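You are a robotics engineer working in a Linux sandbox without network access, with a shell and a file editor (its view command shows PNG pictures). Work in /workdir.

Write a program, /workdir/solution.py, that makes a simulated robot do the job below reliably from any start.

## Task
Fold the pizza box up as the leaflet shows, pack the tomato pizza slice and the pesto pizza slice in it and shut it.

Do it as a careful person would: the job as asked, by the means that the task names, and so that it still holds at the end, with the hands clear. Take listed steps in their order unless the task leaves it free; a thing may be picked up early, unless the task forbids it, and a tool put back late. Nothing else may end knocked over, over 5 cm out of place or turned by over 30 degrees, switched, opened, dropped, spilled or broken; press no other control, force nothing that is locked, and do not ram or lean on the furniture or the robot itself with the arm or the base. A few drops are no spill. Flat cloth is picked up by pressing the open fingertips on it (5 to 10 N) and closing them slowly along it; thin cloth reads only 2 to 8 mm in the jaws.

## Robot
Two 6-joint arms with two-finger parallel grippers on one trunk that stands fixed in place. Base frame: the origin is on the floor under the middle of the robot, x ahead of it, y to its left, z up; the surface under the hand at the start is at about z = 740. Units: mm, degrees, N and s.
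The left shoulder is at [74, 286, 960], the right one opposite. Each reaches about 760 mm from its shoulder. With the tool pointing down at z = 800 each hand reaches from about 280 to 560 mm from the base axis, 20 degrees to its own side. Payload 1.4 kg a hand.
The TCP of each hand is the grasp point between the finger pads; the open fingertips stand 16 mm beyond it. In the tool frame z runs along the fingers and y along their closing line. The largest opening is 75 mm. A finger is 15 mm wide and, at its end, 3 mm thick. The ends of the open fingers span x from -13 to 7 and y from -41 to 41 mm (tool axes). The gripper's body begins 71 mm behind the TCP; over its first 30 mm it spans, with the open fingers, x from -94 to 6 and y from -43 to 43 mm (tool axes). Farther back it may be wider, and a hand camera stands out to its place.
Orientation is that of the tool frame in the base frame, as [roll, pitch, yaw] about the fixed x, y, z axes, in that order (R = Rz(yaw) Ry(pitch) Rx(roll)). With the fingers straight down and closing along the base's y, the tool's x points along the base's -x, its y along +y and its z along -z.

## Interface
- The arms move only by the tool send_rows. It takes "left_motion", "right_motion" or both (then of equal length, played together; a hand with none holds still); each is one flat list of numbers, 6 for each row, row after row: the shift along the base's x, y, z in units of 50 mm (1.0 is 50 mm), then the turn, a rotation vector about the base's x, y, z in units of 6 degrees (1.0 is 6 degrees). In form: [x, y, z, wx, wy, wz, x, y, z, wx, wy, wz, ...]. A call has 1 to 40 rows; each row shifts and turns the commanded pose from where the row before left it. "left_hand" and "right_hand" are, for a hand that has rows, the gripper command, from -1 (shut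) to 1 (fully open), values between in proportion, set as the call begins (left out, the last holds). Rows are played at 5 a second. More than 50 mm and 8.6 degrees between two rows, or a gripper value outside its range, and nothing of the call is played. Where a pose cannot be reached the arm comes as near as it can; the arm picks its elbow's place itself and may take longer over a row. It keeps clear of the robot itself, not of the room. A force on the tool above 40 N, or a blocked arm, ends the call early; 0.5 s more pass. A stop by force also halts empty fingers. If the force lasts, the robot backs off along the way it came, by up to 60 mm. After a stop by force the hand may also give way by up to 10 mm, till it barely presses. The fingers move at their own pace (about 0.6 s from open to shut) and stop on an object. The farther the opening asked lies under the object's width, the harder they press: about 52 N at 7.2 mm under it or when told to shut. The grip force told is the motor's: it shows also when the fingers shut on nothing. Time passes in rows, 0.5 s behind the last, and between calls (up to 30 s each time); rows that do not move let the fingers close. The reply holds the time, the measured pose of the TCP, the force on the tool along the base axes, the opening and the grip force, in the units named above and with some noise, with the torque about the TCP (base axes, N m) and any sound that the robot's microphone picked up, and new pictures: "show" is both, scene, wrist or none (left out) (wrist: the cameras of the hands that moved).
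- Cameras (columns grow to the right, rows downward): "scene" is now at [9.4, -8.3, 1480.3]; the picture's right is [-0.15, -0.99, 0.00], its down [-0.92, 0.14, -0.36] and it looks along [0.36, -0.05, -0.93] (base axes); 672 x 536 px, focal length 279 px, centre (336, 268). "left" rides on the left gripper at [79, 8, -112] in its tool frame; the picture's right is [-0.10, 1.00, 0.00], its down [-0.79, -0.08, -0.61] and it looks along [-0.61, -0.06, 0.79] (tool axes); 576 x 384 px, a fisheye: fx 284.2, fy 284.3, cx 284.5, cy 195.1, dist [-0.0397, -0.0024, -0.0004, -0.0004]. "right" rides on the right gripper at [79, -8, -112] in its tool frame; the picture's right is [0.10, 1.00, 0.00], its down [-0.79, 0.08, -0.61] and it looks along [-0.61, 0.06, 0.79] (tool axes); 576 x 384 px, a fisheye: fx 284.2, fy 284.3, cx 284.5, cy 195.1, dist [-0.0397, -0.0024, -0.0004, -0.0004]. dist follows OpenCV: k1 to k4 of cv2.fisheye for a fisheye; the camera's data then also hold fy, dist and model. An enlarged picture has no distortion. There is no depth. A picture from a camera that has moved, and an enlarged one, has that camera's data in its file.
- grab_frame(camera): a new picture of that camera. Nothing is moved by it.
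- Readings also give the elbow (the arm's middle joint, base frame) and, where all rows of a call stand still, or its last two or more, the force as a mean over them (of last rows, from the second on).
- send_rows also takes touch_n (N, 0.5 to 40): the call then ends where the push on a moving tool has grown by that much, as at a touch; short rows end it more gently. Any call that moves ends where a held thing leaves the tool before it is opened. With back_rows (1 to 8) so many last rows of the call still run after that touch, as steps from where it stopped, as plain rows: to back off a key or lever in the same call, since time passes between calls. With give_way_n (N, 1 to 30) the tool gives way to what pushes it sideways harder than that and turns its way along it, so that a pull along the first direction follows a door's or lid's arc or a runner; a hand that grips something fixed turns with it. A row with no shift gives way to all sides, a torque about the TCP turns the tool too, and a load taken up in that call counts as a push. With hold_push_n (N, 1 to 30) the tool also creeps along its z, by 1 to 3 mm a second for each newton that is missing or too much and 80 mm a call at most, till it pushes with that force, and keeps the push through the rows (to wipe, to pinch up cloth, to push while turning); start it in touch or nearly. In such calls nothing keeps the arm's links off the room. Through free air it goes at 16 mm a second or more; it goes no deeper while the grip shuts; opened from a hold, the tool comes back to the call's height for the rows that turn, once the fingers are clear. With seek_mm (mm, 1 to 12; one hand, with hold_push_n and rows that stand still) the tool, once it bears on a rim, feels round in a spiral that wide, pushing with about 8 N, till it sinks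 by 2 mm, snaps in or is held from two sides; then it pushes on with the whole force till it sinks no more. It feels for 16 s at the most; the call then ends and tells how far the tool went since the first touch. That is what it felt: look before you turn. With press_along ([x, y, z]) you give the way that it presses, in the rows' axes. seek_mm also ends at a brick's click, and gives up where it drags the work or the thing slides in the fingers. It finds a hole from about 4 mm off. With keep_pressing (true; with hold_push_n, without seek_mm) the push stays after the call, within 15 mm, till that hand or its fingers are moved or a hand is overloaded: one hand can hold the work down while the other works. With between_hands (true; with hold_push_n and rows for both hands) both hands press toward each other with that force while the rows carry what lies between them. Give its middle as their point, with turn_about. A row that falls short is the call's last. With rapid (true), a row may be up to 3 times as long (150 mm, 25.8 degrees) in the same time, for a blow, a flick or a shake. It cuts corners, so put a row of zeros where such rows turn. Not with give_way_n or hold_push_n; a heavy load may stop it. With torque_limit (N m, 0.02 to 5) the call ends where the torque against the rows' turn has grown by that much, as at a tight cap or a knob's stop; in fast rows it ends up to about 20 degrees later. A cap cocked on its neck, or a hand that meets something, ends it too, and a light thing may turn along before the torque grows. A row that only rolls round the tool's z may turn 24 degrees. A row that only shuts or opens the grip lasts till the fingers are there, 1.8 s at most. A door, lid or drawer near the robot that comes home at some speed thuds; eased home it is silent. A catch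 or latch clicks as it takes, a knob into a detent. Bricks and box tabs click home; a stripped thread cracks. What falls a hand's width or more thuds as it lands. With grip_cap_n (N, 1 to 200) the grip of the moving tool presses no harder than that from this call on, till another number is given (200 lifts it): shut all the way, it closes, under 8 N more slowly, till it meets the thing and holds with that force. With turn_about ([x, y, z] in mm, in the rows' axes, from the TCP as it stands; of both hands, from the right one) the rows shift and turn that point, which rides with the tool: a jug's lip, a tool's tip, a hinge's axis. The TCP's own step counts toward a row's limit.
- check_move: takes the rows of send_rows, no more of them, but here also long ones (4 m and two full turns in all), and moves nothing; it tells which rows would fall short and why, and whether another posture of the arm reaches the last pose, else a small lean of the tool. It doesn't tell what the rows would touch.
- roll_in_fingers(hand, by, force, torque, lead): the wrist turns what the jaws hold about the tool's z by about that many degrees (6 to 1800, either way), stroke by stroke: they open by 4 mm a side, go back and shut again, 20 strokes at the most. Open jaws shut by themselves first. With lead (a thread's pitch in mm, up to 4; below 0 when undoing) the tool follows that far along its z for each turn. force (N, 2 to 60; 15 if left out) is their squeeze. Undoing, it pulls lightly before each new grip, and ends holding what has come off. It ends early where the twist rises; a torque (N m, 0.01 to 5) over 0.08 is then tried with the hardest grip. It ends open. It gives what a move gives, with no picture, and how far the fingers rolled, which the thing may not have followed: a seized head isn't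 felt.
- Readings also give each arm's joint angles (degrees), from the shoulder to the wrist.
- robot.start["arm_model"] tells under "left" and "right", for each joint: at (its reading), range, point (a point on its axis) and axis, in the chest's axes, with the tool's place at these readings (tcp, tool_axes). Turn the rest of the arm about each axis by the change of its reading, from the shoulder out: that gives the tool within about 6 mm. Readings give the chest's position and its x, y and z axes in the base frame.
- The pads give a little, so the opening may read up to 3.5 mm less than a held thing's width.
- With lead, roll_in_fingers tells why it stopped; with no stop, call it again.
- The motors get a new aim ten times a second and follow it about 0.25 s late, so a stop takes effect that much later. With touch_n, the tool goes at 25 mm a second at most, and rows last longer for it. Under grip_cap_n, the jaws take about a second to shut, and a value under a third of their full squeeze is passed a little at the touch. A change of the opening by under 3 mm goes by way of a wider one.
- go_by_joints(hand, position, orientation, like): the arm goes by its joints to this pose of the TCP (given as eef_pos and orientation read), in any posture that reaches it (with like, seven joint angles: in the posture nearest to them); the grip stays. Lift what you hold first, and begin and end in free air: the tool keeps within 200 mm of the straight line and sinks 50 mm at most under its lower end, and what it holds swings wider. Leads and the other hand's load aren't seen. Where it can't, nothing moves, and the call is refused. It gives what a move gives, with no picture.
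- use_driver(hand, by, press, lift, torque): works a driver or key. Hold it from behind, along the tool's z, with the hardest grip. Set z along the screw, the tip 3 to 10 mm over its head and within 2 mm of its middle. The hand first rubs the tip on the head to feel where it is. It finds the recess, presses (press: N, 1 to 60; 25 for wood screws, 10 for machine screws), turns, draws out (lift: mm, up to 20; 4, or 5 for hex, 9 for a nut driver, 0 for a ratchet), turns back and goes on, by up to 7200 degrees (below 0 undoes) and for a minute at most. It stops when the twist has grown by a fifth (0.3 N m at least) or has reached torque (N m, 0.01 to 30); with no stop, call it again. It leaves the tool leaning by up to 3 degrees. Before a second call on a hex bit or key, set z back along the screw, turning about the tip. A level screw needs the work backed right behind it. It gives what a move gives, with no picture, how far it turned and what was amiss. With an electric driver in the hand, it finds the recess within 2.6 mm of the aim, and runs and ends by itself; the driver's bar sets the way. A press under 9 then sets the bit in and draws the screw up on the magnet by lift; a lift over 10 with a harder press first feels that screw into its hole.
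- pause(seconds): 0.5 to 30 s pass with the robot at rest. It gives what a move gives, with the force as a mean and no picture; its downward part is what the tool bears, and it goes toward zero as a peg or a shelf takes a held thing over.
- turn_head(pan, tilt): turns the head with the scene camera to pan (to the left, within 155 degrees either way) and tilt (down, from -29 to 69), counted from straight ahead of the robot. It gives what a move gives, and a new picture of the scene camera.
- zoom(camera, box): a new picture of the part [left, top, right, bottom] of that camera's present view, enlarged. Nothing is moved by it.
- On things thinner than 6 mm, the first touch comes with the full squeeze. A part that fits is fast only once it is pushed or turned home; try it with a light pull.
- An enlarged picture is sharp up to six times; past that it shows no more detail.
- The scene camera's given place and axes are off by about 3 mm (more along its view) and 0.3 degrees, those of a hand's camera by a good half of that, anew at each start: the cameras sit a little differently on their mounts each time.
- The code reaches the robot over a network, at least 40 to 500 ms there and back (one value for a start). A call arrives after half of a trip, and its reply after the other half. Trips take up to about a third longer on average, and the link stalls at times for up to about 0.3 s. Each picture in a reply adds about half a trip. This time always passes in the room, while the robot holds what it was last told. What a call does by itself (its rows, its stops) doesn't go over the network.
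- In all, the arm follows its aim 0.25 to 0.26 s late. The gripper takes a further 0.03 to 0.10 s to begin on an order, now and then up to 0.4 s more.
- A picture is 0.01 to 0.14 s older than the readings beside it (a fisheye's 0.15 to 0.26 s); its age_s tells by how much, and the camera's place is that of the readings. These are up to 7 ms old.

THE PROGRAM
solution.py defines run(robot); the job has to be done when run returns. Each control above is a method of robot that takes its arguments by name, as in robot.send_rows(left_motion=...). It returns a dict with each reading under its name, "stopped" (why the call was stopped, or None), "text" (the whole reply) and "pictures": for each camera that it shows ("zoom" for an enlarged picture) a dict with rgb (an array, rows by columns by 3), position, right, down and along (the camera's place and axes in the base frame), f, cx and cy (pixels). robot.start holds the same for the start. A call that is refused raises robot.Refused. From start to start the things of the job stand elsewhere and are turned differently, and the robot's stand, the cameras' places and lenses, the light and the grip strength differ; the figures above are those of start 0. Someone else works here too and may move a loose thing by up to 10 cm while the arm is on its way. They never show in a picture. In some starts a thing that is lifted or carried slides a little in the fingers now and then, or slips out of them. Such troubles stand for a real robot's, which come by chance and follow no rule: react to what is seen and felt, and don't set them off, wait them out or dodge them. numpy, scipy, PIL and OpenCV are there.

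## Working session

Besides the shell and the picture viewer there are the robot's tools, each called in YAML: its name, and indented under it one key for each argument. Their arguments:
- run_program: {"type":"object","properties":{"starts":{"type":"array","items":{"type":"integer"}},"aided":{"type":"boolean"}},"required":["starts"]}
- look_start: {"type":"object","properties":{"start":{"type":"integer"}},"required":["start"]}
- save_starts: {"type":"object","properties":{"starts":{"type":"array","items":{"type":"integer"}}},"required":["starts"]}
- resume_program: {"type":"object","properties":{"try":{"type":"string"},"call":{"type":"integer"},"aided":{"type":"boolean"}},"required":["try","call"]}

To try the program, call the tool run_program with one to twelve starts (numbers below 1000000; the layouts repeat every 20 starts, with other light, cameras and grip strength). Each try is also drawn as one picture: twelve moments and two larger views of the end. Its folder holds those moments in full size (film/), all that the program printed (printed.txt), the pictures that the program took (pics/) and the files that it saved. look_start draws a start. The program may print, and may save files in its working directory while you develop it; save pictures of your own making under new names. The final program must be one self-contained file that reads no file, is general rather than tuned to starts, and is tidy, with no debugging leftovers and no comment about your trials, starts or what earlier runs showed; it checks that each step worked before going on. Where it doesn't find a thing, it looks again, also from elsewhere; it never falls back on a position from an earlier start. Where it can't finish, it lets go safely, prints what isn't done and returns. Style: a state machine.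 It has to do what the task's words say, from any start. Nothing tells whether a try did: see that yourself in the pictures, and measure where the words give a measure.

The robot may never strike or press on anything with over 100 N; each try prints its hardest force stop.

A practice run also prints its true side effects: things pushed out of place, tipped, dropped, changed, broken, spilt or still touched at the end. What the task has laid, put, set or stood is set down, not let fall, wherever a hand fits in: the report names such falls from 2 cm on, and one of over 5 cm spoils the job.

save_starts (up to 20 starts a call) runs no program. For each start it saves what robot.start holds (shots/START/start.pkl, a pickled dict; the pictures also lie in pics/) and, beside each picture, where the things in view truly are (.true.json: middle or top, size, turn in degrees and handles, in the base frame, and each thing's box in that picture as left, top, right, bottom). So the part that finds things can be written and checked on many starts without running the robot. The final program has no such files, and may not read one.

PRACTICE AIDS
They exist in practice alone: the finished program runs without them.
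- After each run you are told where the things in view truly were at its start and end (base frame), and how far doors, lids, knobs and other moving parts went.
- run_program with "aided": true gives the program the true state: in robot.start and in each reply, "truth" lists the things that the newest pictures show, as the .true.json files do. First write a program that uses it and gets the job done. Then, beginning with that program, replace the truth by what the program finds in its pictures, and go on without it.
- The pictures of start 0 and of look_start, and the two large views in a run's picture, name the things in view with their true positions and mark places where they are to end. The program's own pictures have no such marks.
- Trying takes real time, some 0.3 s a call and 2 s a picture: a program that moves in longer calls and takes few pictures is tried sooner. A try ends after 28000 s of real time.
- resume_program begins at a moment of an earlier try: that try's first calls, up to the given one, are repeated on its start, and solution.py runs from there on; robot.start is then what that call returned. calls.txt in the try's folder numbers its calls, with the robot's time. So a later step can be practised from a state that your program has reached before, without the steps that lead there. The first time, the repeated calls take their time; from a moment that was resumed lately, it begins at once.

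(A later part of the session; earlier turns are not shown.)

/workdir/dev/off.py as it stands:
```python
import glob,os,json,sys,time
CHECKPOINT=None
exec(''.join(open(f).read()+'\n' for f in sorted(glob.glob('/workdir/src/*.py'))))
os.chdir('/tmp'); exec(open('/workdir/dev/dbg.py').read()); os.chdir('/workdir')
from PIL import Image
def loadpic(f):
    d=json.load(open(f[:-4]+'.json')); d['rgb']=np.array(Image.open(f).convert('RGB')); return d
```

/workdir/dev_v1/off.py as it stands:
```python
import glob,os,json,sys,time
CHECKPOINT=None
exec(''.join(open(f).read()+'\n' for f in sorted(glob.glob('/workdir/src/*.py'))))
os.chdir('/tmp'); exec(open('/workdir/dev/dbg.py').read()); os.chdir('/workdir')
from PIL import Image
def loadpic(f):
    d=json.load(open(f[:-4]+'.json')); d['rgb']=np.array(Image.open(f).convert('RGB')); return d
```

```bash
cd /workdir; cat dev/dbg.py dev/trace.py; cat V; cat t/look.py; ls runs | tail -20; ls dev
```

```text
import pickle, base64, io, time
T0=time.time(); CALLS=open('calltimes.txt','w')
np.set_printoptions(precision=1,suppress=True,linewidth=200)
_log=open('log.txt','w')
def log(*a):
    _log.write(' '.join(str(x) for x in a)+'\n'); _log.flush()
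TN={'right side':'side+','left side':'side-','right front ear':'front ear+','left front ear':'front ear-','right back ear':'back ear+','left back ear':'back ear-','front wall':'front','wall top':'top','inner wall':'inner','back wall':'back','lid':'lid','right lid wing':'wing+','left lid wing':'wing-','lid flap':'flap'}
SH=lambda n:n.replace('front ear','fe').replace('back ear','be')
def truth(r): return {t['name'].replace('pizza box ','').replace('pizza box','box'):t for t in r.get('truth',[])}
def tangles(r): return {TN[n]:t['now'] for n,t in truth(r).items() if n in TN}
def tstr(r,only=None):
    b=truth(r).get('box')
    return ('T(%d,%d,%d,%d,%d) '%(*b['centre'][:2],b['centre'][2]-741,b['yaw'],b['tilt']) if b else 'T ')+' '.join('%s=%d'%(SH(n),round(a)) for n,a in sorted(tangles(r).items()) if abs(a)>1.5 and (not only or any(o in n for o in only)))
def bstr(B,only=None): return 'B(%.0f,%.0f,%.1f) '%tuple(B.x[:3])+' '.join('%s=%d'%(SH(n),round(B.angle(n))) for n in sorted(CREASES) if abs(B.angle(n))>1.5 and (not only or any(o in n for o in only)))
class Spy:
    """counts calls, logs notes"""
    def __init__(s,robot,n=0): s.r=robot; s.start=robot.start; s.Refused=robot.Refused; s.n=n
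    def __getattr__(s,name):
        def call(**k):
            t=time.time(); r=getattr(s.r,name)(**k); s.n+=1; CALLS.write('%d %s at %.1f took %.1f sim %.1f pics %d\n'%(s.n,name,t-T0,time.time()-t,r.get('time_s',0),len(r.get('pictures') or {}))); CALLS.flush()
            if name!='check_move':
              for l in r['text'].split('\n'):
                if not l.startswith(('time_s','left_','right_','chest','head pan','left joints allow','right joints allow','stops so far')) and name!='zoom': log('  NOTE',s.n,l[:200])
            return r
        return call
def overlay(B,name,pic,fit=None):
    im=cv2.resize(pic.data['rgb'],None,fx=2,fy=2,interpolation=cv2.INTER_CUBIC); x=B.x if fit is None else fit.x
    idx,own,al,asd,fac,ont=B.outline(name,pic,x)
    if len(idx):
      pts=B.linearise(name,pic,x,idx,own,np.zeros(2))[2]; u=pic.project(B.camera(name,pic,x)[0].inverse()(pts))
      good=set(fit.index[fit.agree]) if fit else set()
      for i,p,o in zip(idx,u,ont): cv2.circle(im,(int(p[0]*2+1),int(p[1]*2+1)),2,(0,0,255) if i in good else (255,0,0) if o else (255,0,255),-1)
    return im
def save(job,tag):
    r=job.robot; job.robot=None; rep=job.__dict__.pop('reply',None); job.__dict__.pop('picture',None)
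    pickle.dump((r.n,freeze(job)),open('cp_%s.pkl'%tag,'wb')); job.robot=r; job.reply=rep; log('== checkpoint',tag,'call',r.n)
def freeze(o):
    if isinstance(o,(Frame,Pose)): return ('@',type(o).__name__,[freeze(v) for v in o])
    if isinstance(o,np.ndarray): return ('#',o.tolist())
    if isinstance(o,np.generic): return o.item()
    if isinstance(o,dict): return {k:freeze(v) for k,v in o.items()}
    if isinstance(o,list): return [freeze(v) for v in o]
    if isinstance(o,tuple) and hasattr(o,'_fields'): return ('@',type(o).__name__,[freeze(v) for v in o])
    if hasattr(o,'__dict__') and type(o).__name__ in globals(): return ('$',type(o).__name__,freeze(o.__dict__))
    return o
def thaw(o):
    if isinstance(o,tuple) and o and isinstance(o[0],str):
        if o[0]=='@': return globals()[o[1]](*[thaw(v) for v in o[2]])
        if o[0]=='#': return np.array(o[1])
        if o[0]=='$':
            c=globals()[o[1]]; r=c.__new__(c); r.__dict__.update(thaw(o[2])); return r
    if isinstance(o,dict): return {k:thaw(v) for k,v in o.items()}
    if isinstance(o,list): return [thaw(v) for v in o]
    return o
def restore(robot):
    n,st=pickle.loads(base64.b64decode(CHECKPOINT)); job=thaw(st); job.robot=Spy(robot,n); job.belief.arms=job.arms; job.reply=robot.start
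    return job
# dev tracing
_take,_look,_arr,_stroke,_shift=Body.take,Body.look,Planner.arrange,Folder.stroke,Planner.shift_box
import sys as _sys
VERB=open('verb.txt','w'); LAST={}
def where():
    f=_sys._getframe(2); out=[]
    while f and len(out)<1:
        if f.f_code.co_name not in('take','send','move','do','reach','pause','look','approach','lift_off','park','tk','lk'): out.append('%s:%d'%(f.f_code.co_name,f.f_lineno))
        f=f.f_back
    return out[0]
def tk(s,r):
    _take(s,r); LAST['r']=r if r.get('truth') else LAST.get('r',r); I=s.belief.box.inverse(); o=''
    for h,a in s.arms.items():
        t=I*s.belief.tool(h)
        if t.t[2]<205: o+=' %s%s w%.1f g%.0f F%s'%(h[0],t.t.round().astype(int),a.width,a.squeeze,(I.R@a.pushing()).round().astype(int))
    VERB.write('%d %s%s %s\n'%(s.robot.n,where(),o,tstr(r) if r.get('truth') else '')); VERB.flush(); return r
def diff(s):
    r=LAST['r']; b=truth(r).get('box')
    if not b: return ''
    return 'd(%.0f,%.0f,%.0f) '%tuple(s.belief.x[:3]-(b['centre'][:2]+[b['yaw']]))+' '.join('%s %d/%d'%(SH(n),round(s.belief.angle(n)),round(a)) for n,a in sorted(tangles(r).items()) if abs(a-s.belief.angle(n))>5)
_upd=Belief.update
def upd(B,name,pic):
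    pre=(B.x.copy(),B.P.copy(),freeze(B.palettes),freeze(B.arms)); f=_upd(B,name,pic); n=JOB.robot.n
    pickle.dump((name,pre,LAST['r'].get('truth'),(pic.data['position'],pic.data.get('age_s',0)),dict(finished=set(B.finished))),open('look_%d.pkl'%n,'wb'))
    VERB.write('   LOOK %s %s %s\n'%(name,f and '%d/%d'%(f.agree.sum(),f.judged.sum()),diff(JOB))); return f
Belief.update=upd
def arr(s,*roles,**k):
    t=time.time(); o=_arr(s,*roles,**k); VERB.write('   ARRANGE %s at %s %.1fs\n'%(o,s.belief.x[:3],time.time()-t)); LAST['o']=o; return o
def shift(s,goal):
    b=s.belief.x[:3].copy(); _shift(s,goal); log(s.robot.n,'shift',b.round().astype(int),'goal',goal.t[:2],round(bearing(*goal.R[:2,0])),'->',s.belief.x[:3].round().astype(int))
def strk(s,name,goal,hold,along):
    a=s.tilt(name); r=_stroke(s,name,goal,hold,along); T=tangles(LAST['r'])
    log(s.robot.n,'stroke',name,tuple(LAST['o']),'%d->%d'%(a,s.tilt(name)),'true',round(T.get(name,-99)),(round(T.get('inner',-99)) if name=='top' else ''),'bent %d'%goal if r else '',s.belief.x[:3].round().astype(int),diff(s)); return r
Body.take,Planner.arrange,Folder.stroke,Planner.shift_box=tk,arr,strk,shift
_sight,_pick,_lay=Packer.sight,Packer.pick,Packer.lay_in
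def tsl(kind,inbox=False):
    T=truth(LAST['r']); t=T.get(kind+' pizza slice'); b=T.get('box')
    if not t: return ''
    F=flat(*t['centre'][:2],t['yaw'],t['foot_top_z'][0])
    if inbox and b: F=flat(*b['centre'][:2],b['yaw'],740).inverse()*F
    return 'true%s yaw %d tilt %d'%(F.t.round().astype(int),bearing(*F.R[:2,0]),t['tilt'])
def sight(s,kind,name,*a,**k):
    f=_sight(s,kind,name,*a,**k); VERB.write('   SIGHT %s %s %s %s\n'%(kind,name,f and '%s yaw %d'%(f.t.round().astype(int),bearing(*f.R[:2,0])),tsl(kind))); return f
def lay(s,kind,hold):
    _lay(s,kind,hold); log(s.robot.n,'laid',kind,tuple(hold),tsl(kind,True))
Packer.sight,Packer.lay_in=sight,lay
def staged(name):
    f=getattr(Job,name)
    def g(s):
        if name in STATES:
            r=s.robot; s.robot=None; room=s.room; s.belief.room=None; pickle.dump((r.n,LAST['r'].get('time_s'),freeze(s),room and {k:(v.astype(np.uint16) if isinstance(v,np.ndarray) else v) for k,v in room.__dict__.items()}),open('cp_%s_%d.pkl'%(name,r.n),'wb')); s.robot=r; s.belief.room=room
        if name==STOP_AT: return 'done'
        try: r=f(s)
        except Exception as e:
            import traceback
            log(s.robot.n,'TROUBLE in',name,[x.name+':%d'%x.lineno for x in traceback.extract_tb(e.__traceback__) if x.name not in('g','do','move','send','arr','strk')][-3:],str(e)[:150]); raise
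        log(s.robot.n,'==',name,'t=%d'%LAST['r'].get('time_s',0),tstr(LAST['r'],STATES[name].creases or ['top'] if name in STATES else ['xx']),diff(s)); return r
    setattr(Job,name,g)
for _n in list(STATES)+['survey','recover']: staged(_n)
def run(robot):
    global JOB
    LAST['r']=robot.start
    if CHECKPOINT:
        import zlib
        cps=pickle.loads(zlib.decompress(base64.b64decode(CHECKPOINT))); q=np.array(robot.start['left_joint angles'])[JOINTS]
        def far(c): return sum(np.abs(thaw(c[1][2]).arms[h].q-np.array(robot.start[h+'_joint angles'])[JOINTS]).sum() for h in HANDS)
        state,(n,t,st,room)=min(cps,key=far); JOB=thaw(st); JOB.robot=Spy(robot,n); JOB.belief.arms=JOB.arms; JOB.belief.room=Room.__new__(Room); JOB.room.__dict__.update(room)
        JOB.survey=lambda:(JOB.__dict__.pop('survey'),state)[1]
    else: JOB=Job(Spy(robot))
    JOB.run()
# V run from to
awk -v a=$2 -v b=$3 '/^[0-9]/{n=$1} n>=a&&n<=b' runs/$1/verb.txt | sed 's/[fb]e[+-]=-\?[0-9]* \?//g; s/Grasp(hand=//; s/flip=//; s/pitch=//' | sed "${4:-s/xxx//}" | cut -c1-170
exec(open('/workdir/dev/off.py').read())
def replay(run,n):
    d='/workdir/runs/%s/'%run; L=pickle.load(open(d+'look_%d.pkl'%n,'rb')); name,(x,P,pal,arms),T=L[:3]
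    arms=thaw(arms); fs=sorted(glob.glob(d+'pics/*_%s.json'%name))
    if len(L)>3:
        f=min(fs,key=lambda f:(lambda j:np.abs(np.array(j['position'])-L[3][0]).sum()+abs(j.get('age_s',0)-L[3][1]))(json.load(open(f))))
    else:
        ns=[k for k in sorted(int(os.path.basename(f)[5:-4]) for f in glob.glob(d+'look_*.pkl')) if pickle.load(open(d+'look_%d.pkl'%k,'rb'))[0]==name]; f=fs[1+ns.index(n)]
    pic=Picture(loadpic(f[:-5]+'.png')); B=Belief.__new__(Belief); B.x,B.P,B.palettes,B.arms=x,P,thaw(pal),arms
    B.finished=set(); B.room=None
    if len(L)>4: B.__dict__.update(L[4])
    cps=[f for f in glob.glob(d+'cp_*.pkl') if int(f.split('_')[-1][:-4])<=n]
    if cps:
        B.room=Room.__new__(Room); B.room.__dict__.update(pickle.load(open(max(cps,key=lambda f:int(f.split('_')[-1][:-4])),'rb'))[3])
    return B,name,pic,dict(truth=T or [])
if __name__=='__main__' and len(sys.argv)>1 and sys.argv[0].endswith('look.py'):
    ims=[]
    for a in sys.argv[1:]:
        run,n=a.split(':'); B,name,pic,T=replay(run,int(n)); print(a,name,bstr(B),'|',tstr(T),B.palettes[name].__dict__,B.x[OFFSETS[name]], name!='scene' and B.arms[name].lens_shift)
        im0=overlay(B,name,pic); f=B.fit(name,pic); print('  first',f.agree.sum(),f.judged.sum()); g=B.update(name,pic); print('  after',g and (g.agree.sum(),g.judged.sum()),bstr(B),B.x[OFFSETS[name]])
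        ims.append(np.hstack([cv2.resize(i,(691,461),interpolation=cv2.INTER_AREA) for i in (im0,overlay(B,name,pic,g or f))]))
    Image.fromarray(np.vstack(ims)).save('/tmp/a.png')
067_start1
067_start10
067_start2
067_start3
067_start4
067_start5
067_start7
067_start8
067_start9
068_start1
068_start2
068_start6
068_start7
069_start6
070_start1
070_start14
070_start2
070_start6
070_start7
070_start8
dbg.py
e1.py
e2.py
e3.py
e4.py
lib0.py
map.py
model.py
off.py
r1.py
sl.py
t1.py
t2.py
t3.py
t4.py
t5.py
t6.py
t7.py
t8.py
t9.py
tf.py
trace.py
track0.py
x1.py
y1.py
y2.py
y3.py
z1.py
z2.py
z3.py
z4.py
z5.py
z6.py
z7.py
z8.py
z9.py
zc.py
zlib.py
zs.py
zv.py
```

```bash
cd /workdir/t; python3 look.py 070_start7:73 070_start7:79; cat ../runs/070_start7/log.txt | head -40
```

```text
070_start7:73 left B(243,56,-24.2) side+=85 | T(243,56,0,-24,0) fe+=-2 side+=84 {'table': -0.07910919189453125, 'card': 0.22089080810546874} [0. 0. 0. 0. 0. 0.] [-0.8  2.1 -0.2]
  first 10 62
  after None B(243,56,-24.2) side+=85 [0. 0. 0. 0. 0. 0.]
070_start7:79 left B(245,55,-24.3) side+=85 side-=2 | T(243,56,0,-24,0) fe+=-2 side+=84 {'table': -0.08394718170166016, 'card': 0.20311403274536133} [0. 0. 0. 0. 0. 0.] [-0.8  2.1 -0.2]
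  first 20 101
  after None B(245,55,-24.3) side+=85 side-=2 [0. 0. 0. 0. 0. 0.]
3 == survey t=6 T(251,49,0,-23,0)  d(3,2,-0) 
13 stroke side+ ('right', -1, 0) 0->1 true 0   [254  49 -23] d(1,1,-0) 
24 stroke side+ ('right', -1, 0) 1->5 true 6   [255  49 -23] d(0,1,-0) 
35 stroke side+ ('right', -1, 0) 5->15 true 17   [253  50 -23] d(-2,2,-0) 
46 stroke side+ ('right', -1, 0) 15->28 true 29   [252  51 -23] d(-1,1,-0) 
57 stroke side+ ('right', -1, 0) 28->46 true 46   [248  52 -23] d(-1,0,-0) 
71 stroke side+ ('right', -1, -10) 46->85 true 84  bent 148 [243  56 -24] d(-0,0,-0) 
73 TROUBLE in side_walls ['shift_box:1178', 'approach:1071', 'look:1065'] the left camera does not show the box as expected
76 == recover t=181 T(243,56,0,-24,0)  d(-0,0,-0) 
78 == survey t=189 T(243,56,0,-24,0)  d(2,-1,-0) 
79 TROUBLE in side_walls ['shift_box:1178', 'approach:1071', 'look:1065'] the left camera does not show the box as expected
82 == recover t=201 T(243,56,0,-24,0)  d(2,-1,-0) 
84 == survey t=208 T(243,56,0,-24,0)  d(2,-1,-0) 
85 TROUBLE in side_walls ['shift_box:1178', 'approach:1071', 'look:1065'] the left camera does not show the box as expected
88 == recover t=220 T(243,56,0,-24,0)  d(2,-1,-0) 
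90 == survey t=228 T(243,56,0,-24,0)  d(2,-1,-0) 
91 TROUBLE in side_walls ['shift_box:1178', 'approach:1071', 'look:1065'] the left camera does not show the box as expected
94 == recover t=240 T(243,56,0,-24,0)  d(2,-1,-0) side- 5/0
96 == survey t=248 T(243,56,0,-24,0)  d(2,-1,-0) 
97 TROUBLE in side_walls ['shift_box:1178', 'approach:1071', 'look:1065'] the left camera does not show the box as expected
100 == recover t=260 T(243,56,0,-24,0)  d(2,-1,-0) 
102 == survey t=267 T(243,56,0,-24,0)  d(3,-1,-0) 
103 TROUBLE in side_walls ['shift_box:1178', 'approach:1071', 'look:1065'] the left camera does not show the box as expected
106 == recover t=280 T(243,56,0,-24,0)  d(3,-1,-0) 
108 == survey t=287 T(243,56,0,-24,0)  d(3,-1,-0) 
109 TROUBLE in side_walls ['shift_box:1178', 'approach:1071', 'look:1065'] the left camera does not show the box as expected
```

View /tmp/a.png

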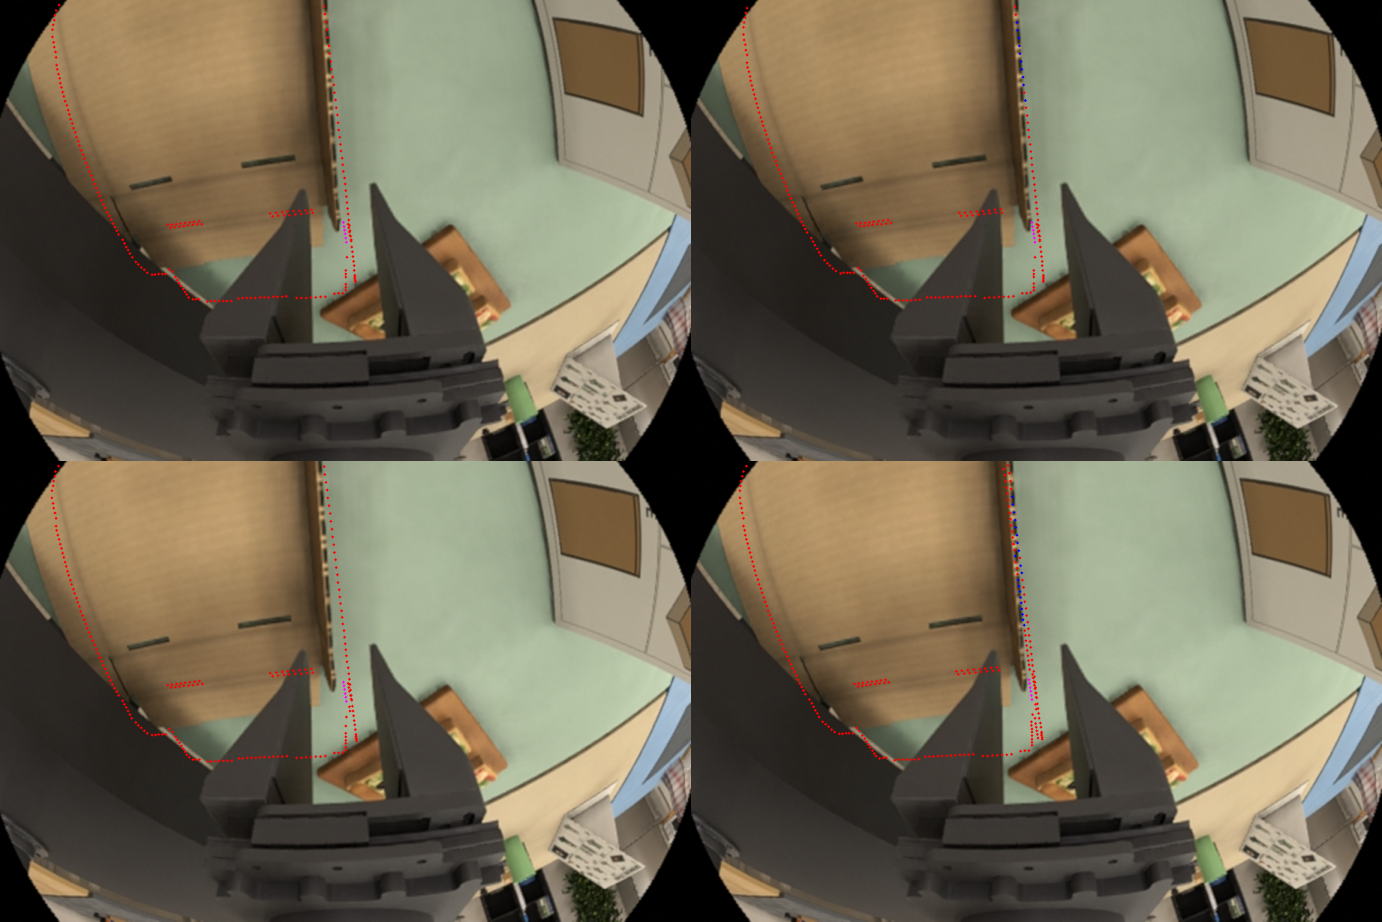

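```bash
cd /workdir/t; cat ../runs/070_start1/log.txt | head -40; python3 look.py 070_start1:28 070_start1:39 070_start1:54
```

```text
3 == survey t=7 T(470,170,0,14,0)  d(1,-1,-0) 
14 stroke side- ('left', -1, 0) 0->9 true 11   [461 169  14] d(-7,1,-0) 
25 stroke side- ('left', -1, 0) 9->28 true 29   [468 171  14] d(-8,1,0) 
39 stroke side- ('left', -1, 0) 28->62 true 36  bent 148 [480 184  17] d(-29,3,-0) side- 63/36
  NOTE 51 stopped in row 2 (left hand): the force on the tool passed its limit at 40 N (the readings are from after the stop); the commanded pose is now the measured one
54 stroke side- ('left', -1, 0) 62->71 true 32   [510 193  17] d(-39,3,-1) side- 72/32
62 shift [510 193  17] goal [390. 140.] 0 -> [503 186  20]
73 stroke side- ('left', -1, 10) 71->70 true 54   [552 194  15] d(-29,-1,-1) side- 71/54
80 shift [552 194  15] goal [390. 140.] 0 -> [406 137   0]
94 stroke side- ('left', -1, 0) 70->84 true 82  bent 148 [413 133  -1] d(-18,-11,-3) 
105 stroke side+ ('left', 1, 0) 0->13 true 13   [414 128   1] d(-16,-15,-1) 
  NOTE 113 stopped in row 3 (left hand): the arm was blocked (hand on something outside); the commanded pose is now the measured one
116 stroke side+ ('left', 1, 0) 13->27 true 24   [394 131  -1] d(-12,-16,-1) 
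128 stroke side+ ('left', 1, 10) 27->43 true 40   [391 132  -1] d(-15,-15,-1) 
  NOTE 137 stopped in row 4 (left hand): the arm was blocked (hand on something outside); the commanded pose is now the measured one
140 stroke side+ ('left', 1, 0) 43->83 true 74   [364 136  -5] d(-6,-14,-2) side+ 83/74
140 == side_walls t=369 T(370,150,1,-3,0) side+=74 side-=82 d(-6,-14,-2) side+ 83/74
176 shift [352 141  -4] goal [390. 140.] -20 -> [390 139 -20]
186 == ears t=544 T(412,138,1,-21,0) be+=88 be-=88 fe+=88 fe-=90 d(-15,-2,-1) side+ 81/74
197 stroke top ('left', -1, 0) 0->4 true 4 0  [389 132 -21] d(-23,-6,-0) side+ 81/74
208 stroke top ('left', -1, 0) 4->8 true 7 2  [396 137 -22] d(-21,-8,0) side+ 80/74
219 stroke top ('left', -1, 0) 8->11 true 9 3  [398 144 -22] d(-21,-8,-0) side+ 80/74
230 stroke top ('left', -1, 0) 11->13 true 10 3  [400 147 -22] d(-21,-8,-0) side+ 80/74
241 stroke top ('left', -1, 0) 13->15 true 11 4  [402 150 -22] d(-20,-8,-0) side+ 80/74
248 shift [402 150 -22] goal [390. 120.] -10 -> [389 117 -10]
277 TROUBLE in front_wall ['front_wall:1818', 'roll_front:1415'] the front wall has not rolled in
283 == recover t=755 T(404,133,1,-9,0)  d(-11,-4,1) front 0/52 inner 0/71 side+ 79/74 top 13/22
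286 == survey t=766 T(404,133,1,-9,0)  d(-5,1,0) 
314 TROUBLE in front_wall ['front_wall:1818', 'roll_front:1415'] the front wall has not rolled in
320 == recover t=843 T(404,134,0,-9,0)  d(-11,1,1) front 63/13 fe+ 87/80 inner 22/71 side+ 79/74 top 53/22
323 == survey t=854 T(404,134,0,-9,0)  d(-7,1,0) 
330 shift [397 135  -9] goal [375. 100.] -10 -> [375  98  -9]
358 TROUBLE in front_wall ['front_wall:1818', 'roll_front:1415'] the front wall has not rolled in
364 == recover t=953 T(386,69,0,-10,0)  d(-9,7,1) inner 39/86 top 54/21
367 == survey t=965 T(386,69,0,-10,0)  d(-6,2,0) 
374 shift [380  71 -10] goal [375. 100.] -10 -> [373  97 -10]
402 TROUBLE in front_wall ['front_wall:1818', 'roll_front:1415'] the front wall has not rolled in
  NOTE 406 right hand out of reach, approached as far as the arm can: row 2 (row 2: the arm would meet the other arm; short by 5.0 mm and 0.0 degrees)
406 TROUBLE in recover ['recover:1784', 'let_go:1779'] the arm fell short of a pose
409 == recover t=1056 T(386,96,0,-12,0)  d(-10,5,1) inner 58/86 top 51/21Traceback (most recent call last):
  File "/workdir/t/look.py", line 19, in <module>
    run,n=a.split(':'); B,name,pic,T=replay(run,int(n)); print(a,name,bstr(B),'|',tstr(T),B.palettes[name].__dict__,B.x[OFFSETS[name]], name!='scene' and B.arms[name].lens_shift)
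                                     ~~~~~~^^^^^^^^^^^^
  File "/workdir/t/look.py", line 3, in replay
    d='/workdir/runs/%s/'%run; L=pickle.load(open(d+'look_%d.pkl'%n,'rb')); name,(x,P,pal,arms),T=L[:3]
                                             ~~~~^^^^^^^^^^^^^^^^^^^^^^^^
FileNotFoundError: [Errno 2] No such file or directory: '/workdir/runs/070_start1/look_28.pkl'
```

View /tmp/a.png

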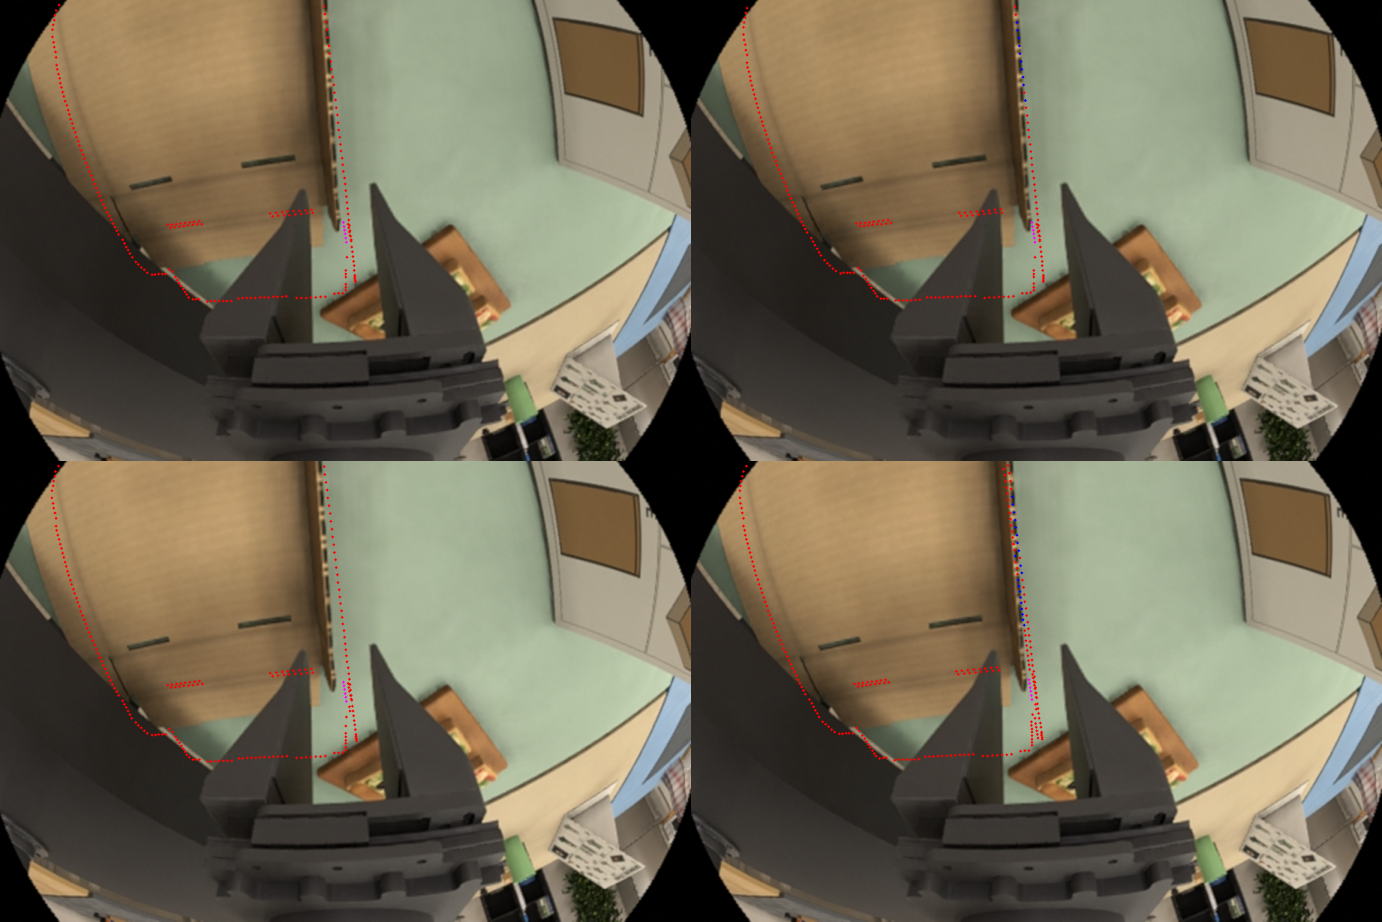

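```bash
cd /workdir; sh V 070_start1 1 56; cd t; python3 look.py 070_start1:4 070_start1:25 070_start1:39
```

```text
1 travel:1041 T(470,170,0,14,0) 
2 travel:1041 T(470,170,0,14,0) 
3 views:1052 T(470,170,0,14,0) 
   LOOK scene 314/330 d(1,-1,-0) 
   ARRANGE 'left', -1, 0) at [471.1 168.8  13.9] 0.0s
4 travel:1041 l[-91   0  46] w75.0 g0 F[ 0  0 -1] T(470,170,0,14,0) 
   LOOK left 125/158 d(-6,3,-0) 
5 stroke:1302 l[-93   0   9] w75.0 g0 F[ 0  0 -1] T(470,170,0,14,0) 
   LOOK left 105/122 d(-7,1,-0) 
6 draw_up:1334 l[-99   3  -7] w75.0 g0 F[ -2   0 -12] T(470,170,0,14,0) 
7 draw_up:1335 l[-96   2  -8] w62.6 g3 F[ -1   0 -15] T(468,169,0,14,0) 
8 draw_up:1339 l[-93   1  -7] w62.6 g3 F[  0   0 -16] T(468,169,0,14,0) 
9 draw_up:1342 l[-94   2  -8] w61.3 g10 F[  2  -1 -21] T(468,169,0,14,0) 
10 draw_up:1345 l[-92   2  -5] w60.1 g11 F[  1  -1 -20] T(468,169,0,14,0) side-=18
11 draw_up:1345 l[-88   4  -1] w56.9 g10 F[  3  -1 -20] T(468,169,0,14,0) side-=35
12 draw_up:1355 l[-98   4   7] w74.7 g0 F[ 0 -1 -3] T(468,168,0,14,0) side-=11
13 stroke:1310 l[-97   6  19] w74.8 g0 F[0 0 1] T(468,168,0,14,0) side-=11
14 stroke:1311 l[-91   1  46] w74.8 g0 F[0 0 0] T(468,168,0,14,0) side-=11
   LOOK left 144/160 d(-7,1,-0) 
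   ARRANGE 'left', -1, 0) at [460.7 169.4  13.6] 0.0s
15 travel:1041 l[-92 -13  45] w74.8 g0 F[ 0  0 -1] T(468,168,0,14,0) side-=11
   LOOK left 140/160 d(-8,1,-0) 
16 stroke:1302 l[-92 -12   7] w74.8 g0 F[ 0  0 -1] T(468,168,0,14,0) side-=11
   LOOK left 110/125 d(-9,1,-1) 
17 draw_up:1334 l[-90 -11  -5] w74.6 g0 F[ -1   0 -13] T(468,168,0,14,0) side-=11
18 draw_up:1335 l[-89 -11  -6] w69.2 g8 F[ -1   0 -16] T(467,168,0,13,0) side-=12
19 draw_up:1339 l[-88 -10  -5] w69.1 g8 F[  1   0 -17] T(467,168,0,13,0) side-=12
20 draw_up:1342 l[-85  -8  -6] w68.5 g13 F[  3   0 -22] T(467,168,0,13,0) side-=12
21 draw_up:1345 l[-81  -8   1] w62.8 g10 F[  2  -1 -20] T(467,168,0,13,0) side-=44
22 draw_up:1345 l[-75  -6   3] w53.9 g6 F[  3  -1 -20] T(469,169,0,14,0) side-=62
23 draw_up:1355 l[-86  -6  13] w74.7 g0 F[ 1  0 -4] T(475,170,0,14,0) side-=29
24 stroke:1310 l[-84  -5  25] w74.9 g0 F[0 0 1] T(476,170,0,14,0) side-=29
25 stroke:1311 l[-90 -11  46] w74.9 g0 F[0 0 0] T(476,170,0,14,0) side-=29
   LOOK left 140/155 d(-8,1,0) 
   ARRANGE 'left', -1, 0) at [467.5 170.9  14.3] 0.0s
26 travel:1041 l[-86   2  47] w74.9 g0 F[ 0  0 -1] T(476,170,0,14,0) side-=29
   LOOK left 142/157 d(-10,0,1) 
27 stroke:1302 l[-87   2  10] w74.9 g0 F[0 0 0] T(476,170,0,14,0) side-=29
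   LOOK left 109/123 d(-9,0,0) 
28 draw_up:1334 l[-86   2  -3] w74.7 g0 F[ -3   0 -14] T(476,170,0,14,0) side-=29
29 draw_up:1335 l[-84   1  -4] w72.3 g6 F[ -2   0 -16] T(475,170,0,14,0) side-=29
30 draw_up:1339 l[-83   1  -4] w71.8 g6 F[  0  -1 -18] T(475,170,0,14,0) side-=30
31 draw_up:1342 l[-80   4  -4] w69.3 g9 F[  3  -1 -22] T(476,170,0,14,0) side-=30
32 draw_up:1345 l[-76   3   2] w59.8 g7 F[  2  -1 -20] T(476,170,0,14,0) side-=60
33 draw_up:1345 l[-70   4   2] w41.6 g6 F[  4  -1 -19] T(485,172,0,15,0) side-=70
34 draw_up:1350 l[-65   6   2] w24.1 g17 F[  5   0 -21] T(500,177,0,16,0) side-=66
35 draw_up:1352 l[-64   7   4] w22.3 g14 F[  5   0 -16] T(500,177,0,16,0) side-=69
36 draw_up:1353 l[-64   6   4] w22.5 g12 F[  5   0 -16] T(501,177,0,16,0) side-=69
37 draw_up:1355 l[-67   4   7] w47.3 g0 F[ 1  0 -3] T(509,180,0,17,0) side-=36
38 stroke:1310 l[-66   5  22] w47.5 g0 F[0 0 1] T(509,181,0,17,0) side-=36
39 stroke:1311 l[-86   3  47] w75.0 g0 F[0 0 1] T(509,181,0,17,0) side-=36
   LOOK left 114/140 d(-29,3,-0) side- 63/36
   ARRANGE 'left', -1, 0) at [480.1 184.1  16.5] 0.0s
40 travel:1041 l[-77   3  51] w75.0 g0 F[0 0 0] T(509,181,0,17,0) side-=36
   LOOK left 108/139 d(-20,-0,-1) side- 54/36
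41 stroke:1302 l[-80   3  13] w75.0 g0 F[0 0 0] T(509,181,0,17,0) side-=36
   LOOK left 96/117 d(-19,0,-1) side- 57/36
42 draw_up:1334 l[-77   1   0] w74.9 g0 F[ -3   0 -12] T(509,181,0,17,0) side-=36
43 draw_up:1335 l[-76   1  -2] w72.9 g4 F[ -1   0 -15] T(508,180,0,17,0) side-=36
44 draw_up:1339 l[-74   1  -2] w73.0 g4 F[  0   0 -16] T(508,180,0,17,0) side-=36
45 draw_up:1342 l[-72   4  -3] w69.4 g9 F[  3  -1 -22] T(509,181,0,17,0) side-=36
46 draw_up:1345 l[-71   3   1] w64.3 g9 F[  2  -1 -22] T(509,181,0,17,0) side-=53
47 draw_up:1345 l[-63   3   1] w42.1 g3 F[  3  -1 -21] T(520,185,1,18,0) side-=68
48 draw_up:1350 l[-60   5  -2] w29.0 g9 F[  6   0 -22] T(531,189,0,19,0) side-=63
49 draw_up:1352 l[-54   4  -2] w28.6 g7 F[  5   0 -17] T(537,189,0,18,0) side-=63
50 draw_up:1353 l[-53   4  -1] w28.6 g7 F[  5   0 -17] T(539,190,0,18,0) side-=63
51 draw_up:1355 l[-59  -2   9] w37.2 g0 F[  0   1 -13] T(545,189,0,18,0) side-=32
52 stroke:1308 l[-59  -3   9] w51.7 g0 F[0 0 0] T(548,190,0,18,0) side-=32
53 stroke:1310 l[-55  -6  16] w51.9 g0 F[0 0 3] T(549,190,1,18,0) side-=32
54 stroke:1311 l[-72   1  46] w74.4 g0 F[-1 -1  3] T(549,190,1,18,0) side-=32
   LOOK left 84/113 d(-39,3,-1) side- 72/32
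55 travel:1037 l[-106   -3   49] w74.4 g0 F[0 0 1] T(549,190,1,18,0) side-=32
56 travel:1041 l[-81 -26  75] w28.2 g0 F[ 1  0 -1] T(549,190,1,18,0) side-=32
   LOOK left 110/146 d(-35,1,-1) fe- 6/0 side- 65/32
070_start1:4 left B(471,169,13.9)  | T(470,170,0,14,0)  {'table': -0.0802001953125, 'card': 0.2197998046875} [0. 0. 0. 0. 0. 0.] [-0.4 -0.  -1.2]
  first 125 158
  after (np.int64(125), np.int64(158)) B(464,173,13.9)  [ 0.1  0.9 -0.7  0.3  0.5 -2.2]
070_start1:25 left B(459,169,13.5) side-=23 | T(476,170,0,14,0) side-=29 {'table': -0.07360553741455078, 'card': 0.1857140064239502} [-0.5  0.8 -1.6  2.6 -0.3 -2.8] [-0.4 -0.  -1.2]
  first 140 155
  after (np.int64(140), np.int64(155)) B(468,171,14.3) side-=29 [-0.5  0.6 -1.7  2.7 -0.2 -2.8]
070_start1:39 left B(467,170,14.4) side-=80 | T(509,181,0,17,0) side-=36 {'table': -0.0685892105102539, 'card': 0.18567776679992676} [-0.6  0.7 -1.6  2.9 -0.3 -2.8] [-0.4 -0.  -1.2]
  first 53 145
  after (np.int64(114), np.int64(140)) B(480,184,16.5) side-=63 [-0.2  0.9 -1.4  3.  -1.1 -3. ]
```

View /tmp/a.png

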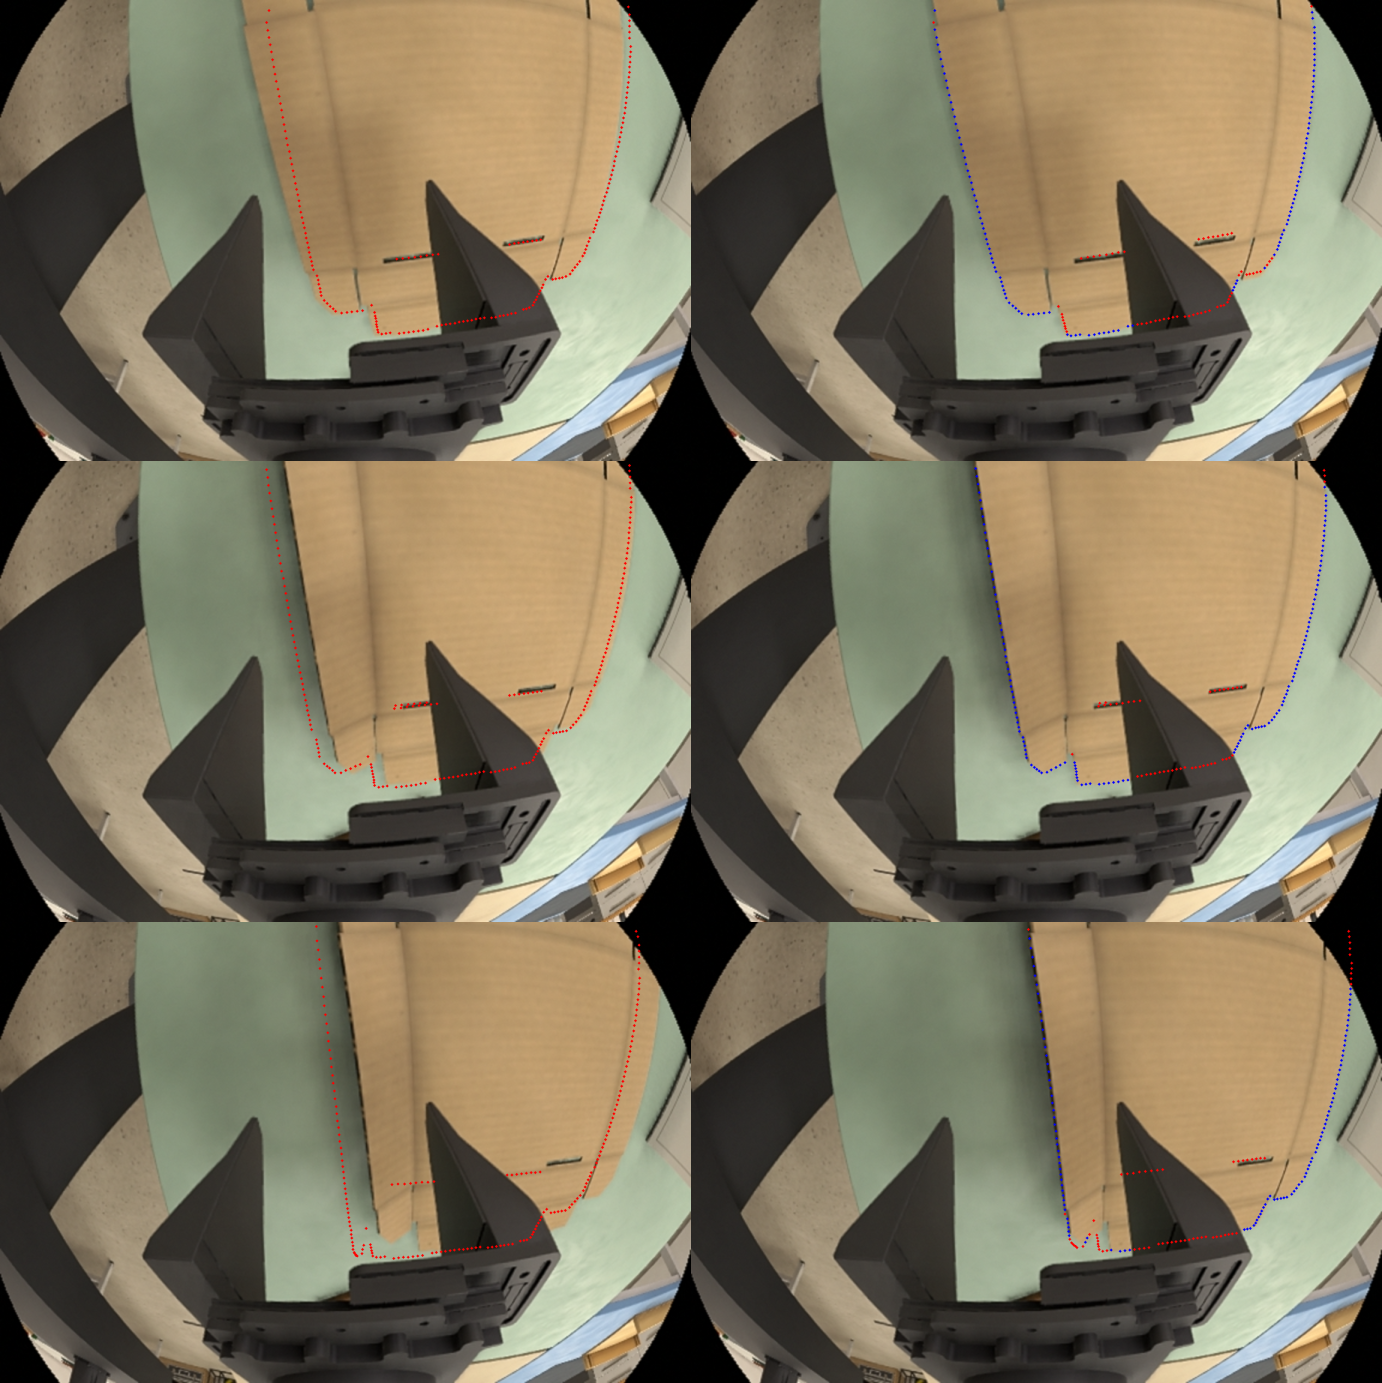

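```bash
cd /workdir; for r in 067_start1 068_start1; do echo $r; grep -E "stroke side|shift|==" runs/$r/log.txt | head -16; done; for s in 6 2 14 8; do echo 070_$s; grep -E "stroke side|shift|== side" runs/070_start$s/log.txt | head -16; done
```

```text
067_start1
== checkpoint end call 18
068_start1
3 == survey t=6 T(470,170,0,14,0)  d(1,-1,-0) 
9 shift [471 169  14] goal [345. 120.] 0 -> [349 122   3]
21 stroke side- ('left', -1, 0) 0->13 true 14   [346 124   2] d(-16,-0,0) 
33 stroke side- ('left', -1, 0) 13->27 true 26   [373 126   4] d(-16,1,-0) 
45 stroke side- ('left', -1, 0) 27->40 true 37   [402 125   4] d(-16,1,0) 
52 shift [402 125   4] goal [345. 100.] 0 -> [350 102   0]
67 stroke side- ('left', -1, 0) 40->83 true 81  bent 148 [352 101   0] d(-19,0,0) be- 5/-1
79 stroke side+ ('left', 1, 0) 0->12 true 12   [346 104   0] d(-18,2,1) be- 5/-1
91 stroke side+ ('left', 1, 0) 12->27 true 26   [326 102  -1] d(-17,-3,1) 
95 == recover t=222 T(343,105,0,-2,0)  d(-17,-3,1) 
97 == survey t=229 T(343,105,0,-2,0)  d(-3,-0,-0) side- 86/80
102 == recover t=247 T(331,113,0,-6,0)  d(5,-8,5) side+ 29/17 side- 86/80
104 == survey t=254 T(331,113,0,-6,0)  d(-4,-1,1) side- 86/80
109 == recover t=271 T(324,118,1,-8,0)  d(2,-6,3) side- 86/80
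111 == survey t=278 T(324,118,1,-8,0)  d(-5,-1,0) side- 86/80
115 == recover t=293 T(324,118,1,-8,0)  d(-5,-1,0) side- 86/80
070_6
14 stroke side- ('left', -1, 0) 0->11 true 13   [358 119   0] d(6,-1,-1) 
25 stroke side- ('left', -1, 0) 11->33 true 30   [361 120   0] d(6,-1,-1) 
39 stroke side- ('left', -1, 0) 33->84 true 81  bent 148 [363 120   0] d(4,-1,-1) 
50 stroke side+ ('left', 1, 0) 0->12 true 13   [360 121   1] d(2,-0,-0) 
61 stroke side+ ('left', 1, 0) 12->25 true 26   [354 121   1] d(2,-1,1) 
72 stroke side+ ('left', 1, 0) 25->43 true 43   [351 121   1] d(1,-0,1) 
86 stroke side+ ('left', 1, 0) 43->86 true 84  bent 148 [344 122   0] d(4,1,1) 
86 == side_walls t=229 T(340,121,1,-1,0) side+=84 side-=81 d(4,1,1) 
070_2
14 stroke side- ('left', -1, 0) 0->10 true 11   [387 165  20] d(8,1,-0) 
25 stroke side- ('left', -1, 0) 10->28 true 27   [391 167  20] d(9,2,-1) 
36 stroke side- ('left', -1, 0) 28->40 true 38   [398 171  20] d(8,3,-1) 
50 stroke side- ('left', -1, 0) 40->87 true 84  bent 148 [401 171  20] d(9,2,-1) 
57 shift [401 171  20] goal [345. 160.] 0 -> [341 159   0]
68 stroke side+ ('left', 1, 0) 0->10 true 12   [341 164  -1] d(8,7,0) 
79 stroke side+ ('left', 1, 0) 10->27 true 26   [321 166  -2] d(8,6,-0) 
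93 stroke side+ ('left', 1, 0) 27->84 true 81  bent 148 [311 167  -3] d(9,6,0) 
93 == side_walls t=234 T(302,161,1,-3,0) side+=81 side-=84 d(9,6,0) 
118 shift [308 163  -4] goal [345. 160.] 0 -> [342 157   1]
134 shift [341 156   1] goal [375. 160.] -10 -> [372 159 -10]
151 shift [373 156 -10] goal [345. 160.] 0 -> [343 158   0]
158 shift [343 158   0] goal [345. 160.] 0 -> [342 161  -1]
198 shift [357 159  -2] goal [345. 160.] 0 -> [344 161   0]
238 shift [353 170  -2] goal [345. 160.] 10 -> [344 158  10]
279 shift [337 155  11] goal [360. 120.] 10 -> [358 121  11]
070_14
14 stroke side- ('left', 1, 0) 0->7 true 8   [355 200 -16] d(-3,-4,-0) 
25 stroke side- ('left', 1, 0) 7->17 true 19   [353 200 -16] d(-2,-4,1) 
36 stroke side- ('left', 1, 0) 17->37 true 31   [375 197 -15] d(-4,-4,0) side- 37/31
50 stroke side- ('left', 1, 0) 37->80 true 80  bent 148 [380 194 -15] d(-1,-7,-0) 
58 shift [380 194 -15] goal [345. 100.] 0 -> [345 102   0]
72 stroke side- ('left', -1, 0) 80->88 true 85  bent 148 [346  99   0] d(-8,-6,-1) be- 0/-7
83 stroke side+ ('left', 1, 0) 0->12 true 13   [342  97   1] d(-10,-8,0) 
94 stroke side+ ('left', 1, 0) 12->29 true 28   [338  97   1] d(-8,-8,1) 
108 stroke side+ ('left', 1, 0) 29->83 true 80  bent 148 [324  99   0] d(-7,-7,1) 
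108 == side_walls t=323 T(331,106,0,-1,0) side+=80 side-=85 d(-7,-7,1) 
115 shift [324  99   0] goal [360. 100.] 0 -> [359 101   0]
150 shift [358 107   5] goal [345. 100.] 0 -> [342 102   0]
070_8
14 stroke side+ ('left', 1, 0) 0->13 true 14   [295 191  49] d(2,-5,-0) 
25 stroke side+ ('left', 1, 0) 13->31 true 31   [293 190  49] d(1,-5,-0) 
39 stroke side+ ('left', 1, 0) 31->83 true 82  bent 148 [290 186  48] d(2,-4,0) 
46 shift [290 186  48] goal [345. 100.] -10 -> [347  96 -10]
58 stroke side- ('right', 1, -10) 0->5 true 6   [348  98 -11] d(10,-4,0) 
69 stroke side- ('right', 1, -10) 5->14 true 17   [347  99 -11] d(12,-3,0) 
80 stroke side- ('right', 1, -10) 14->25 true 26   [349  98 -11] d(12,-3,0) 
```

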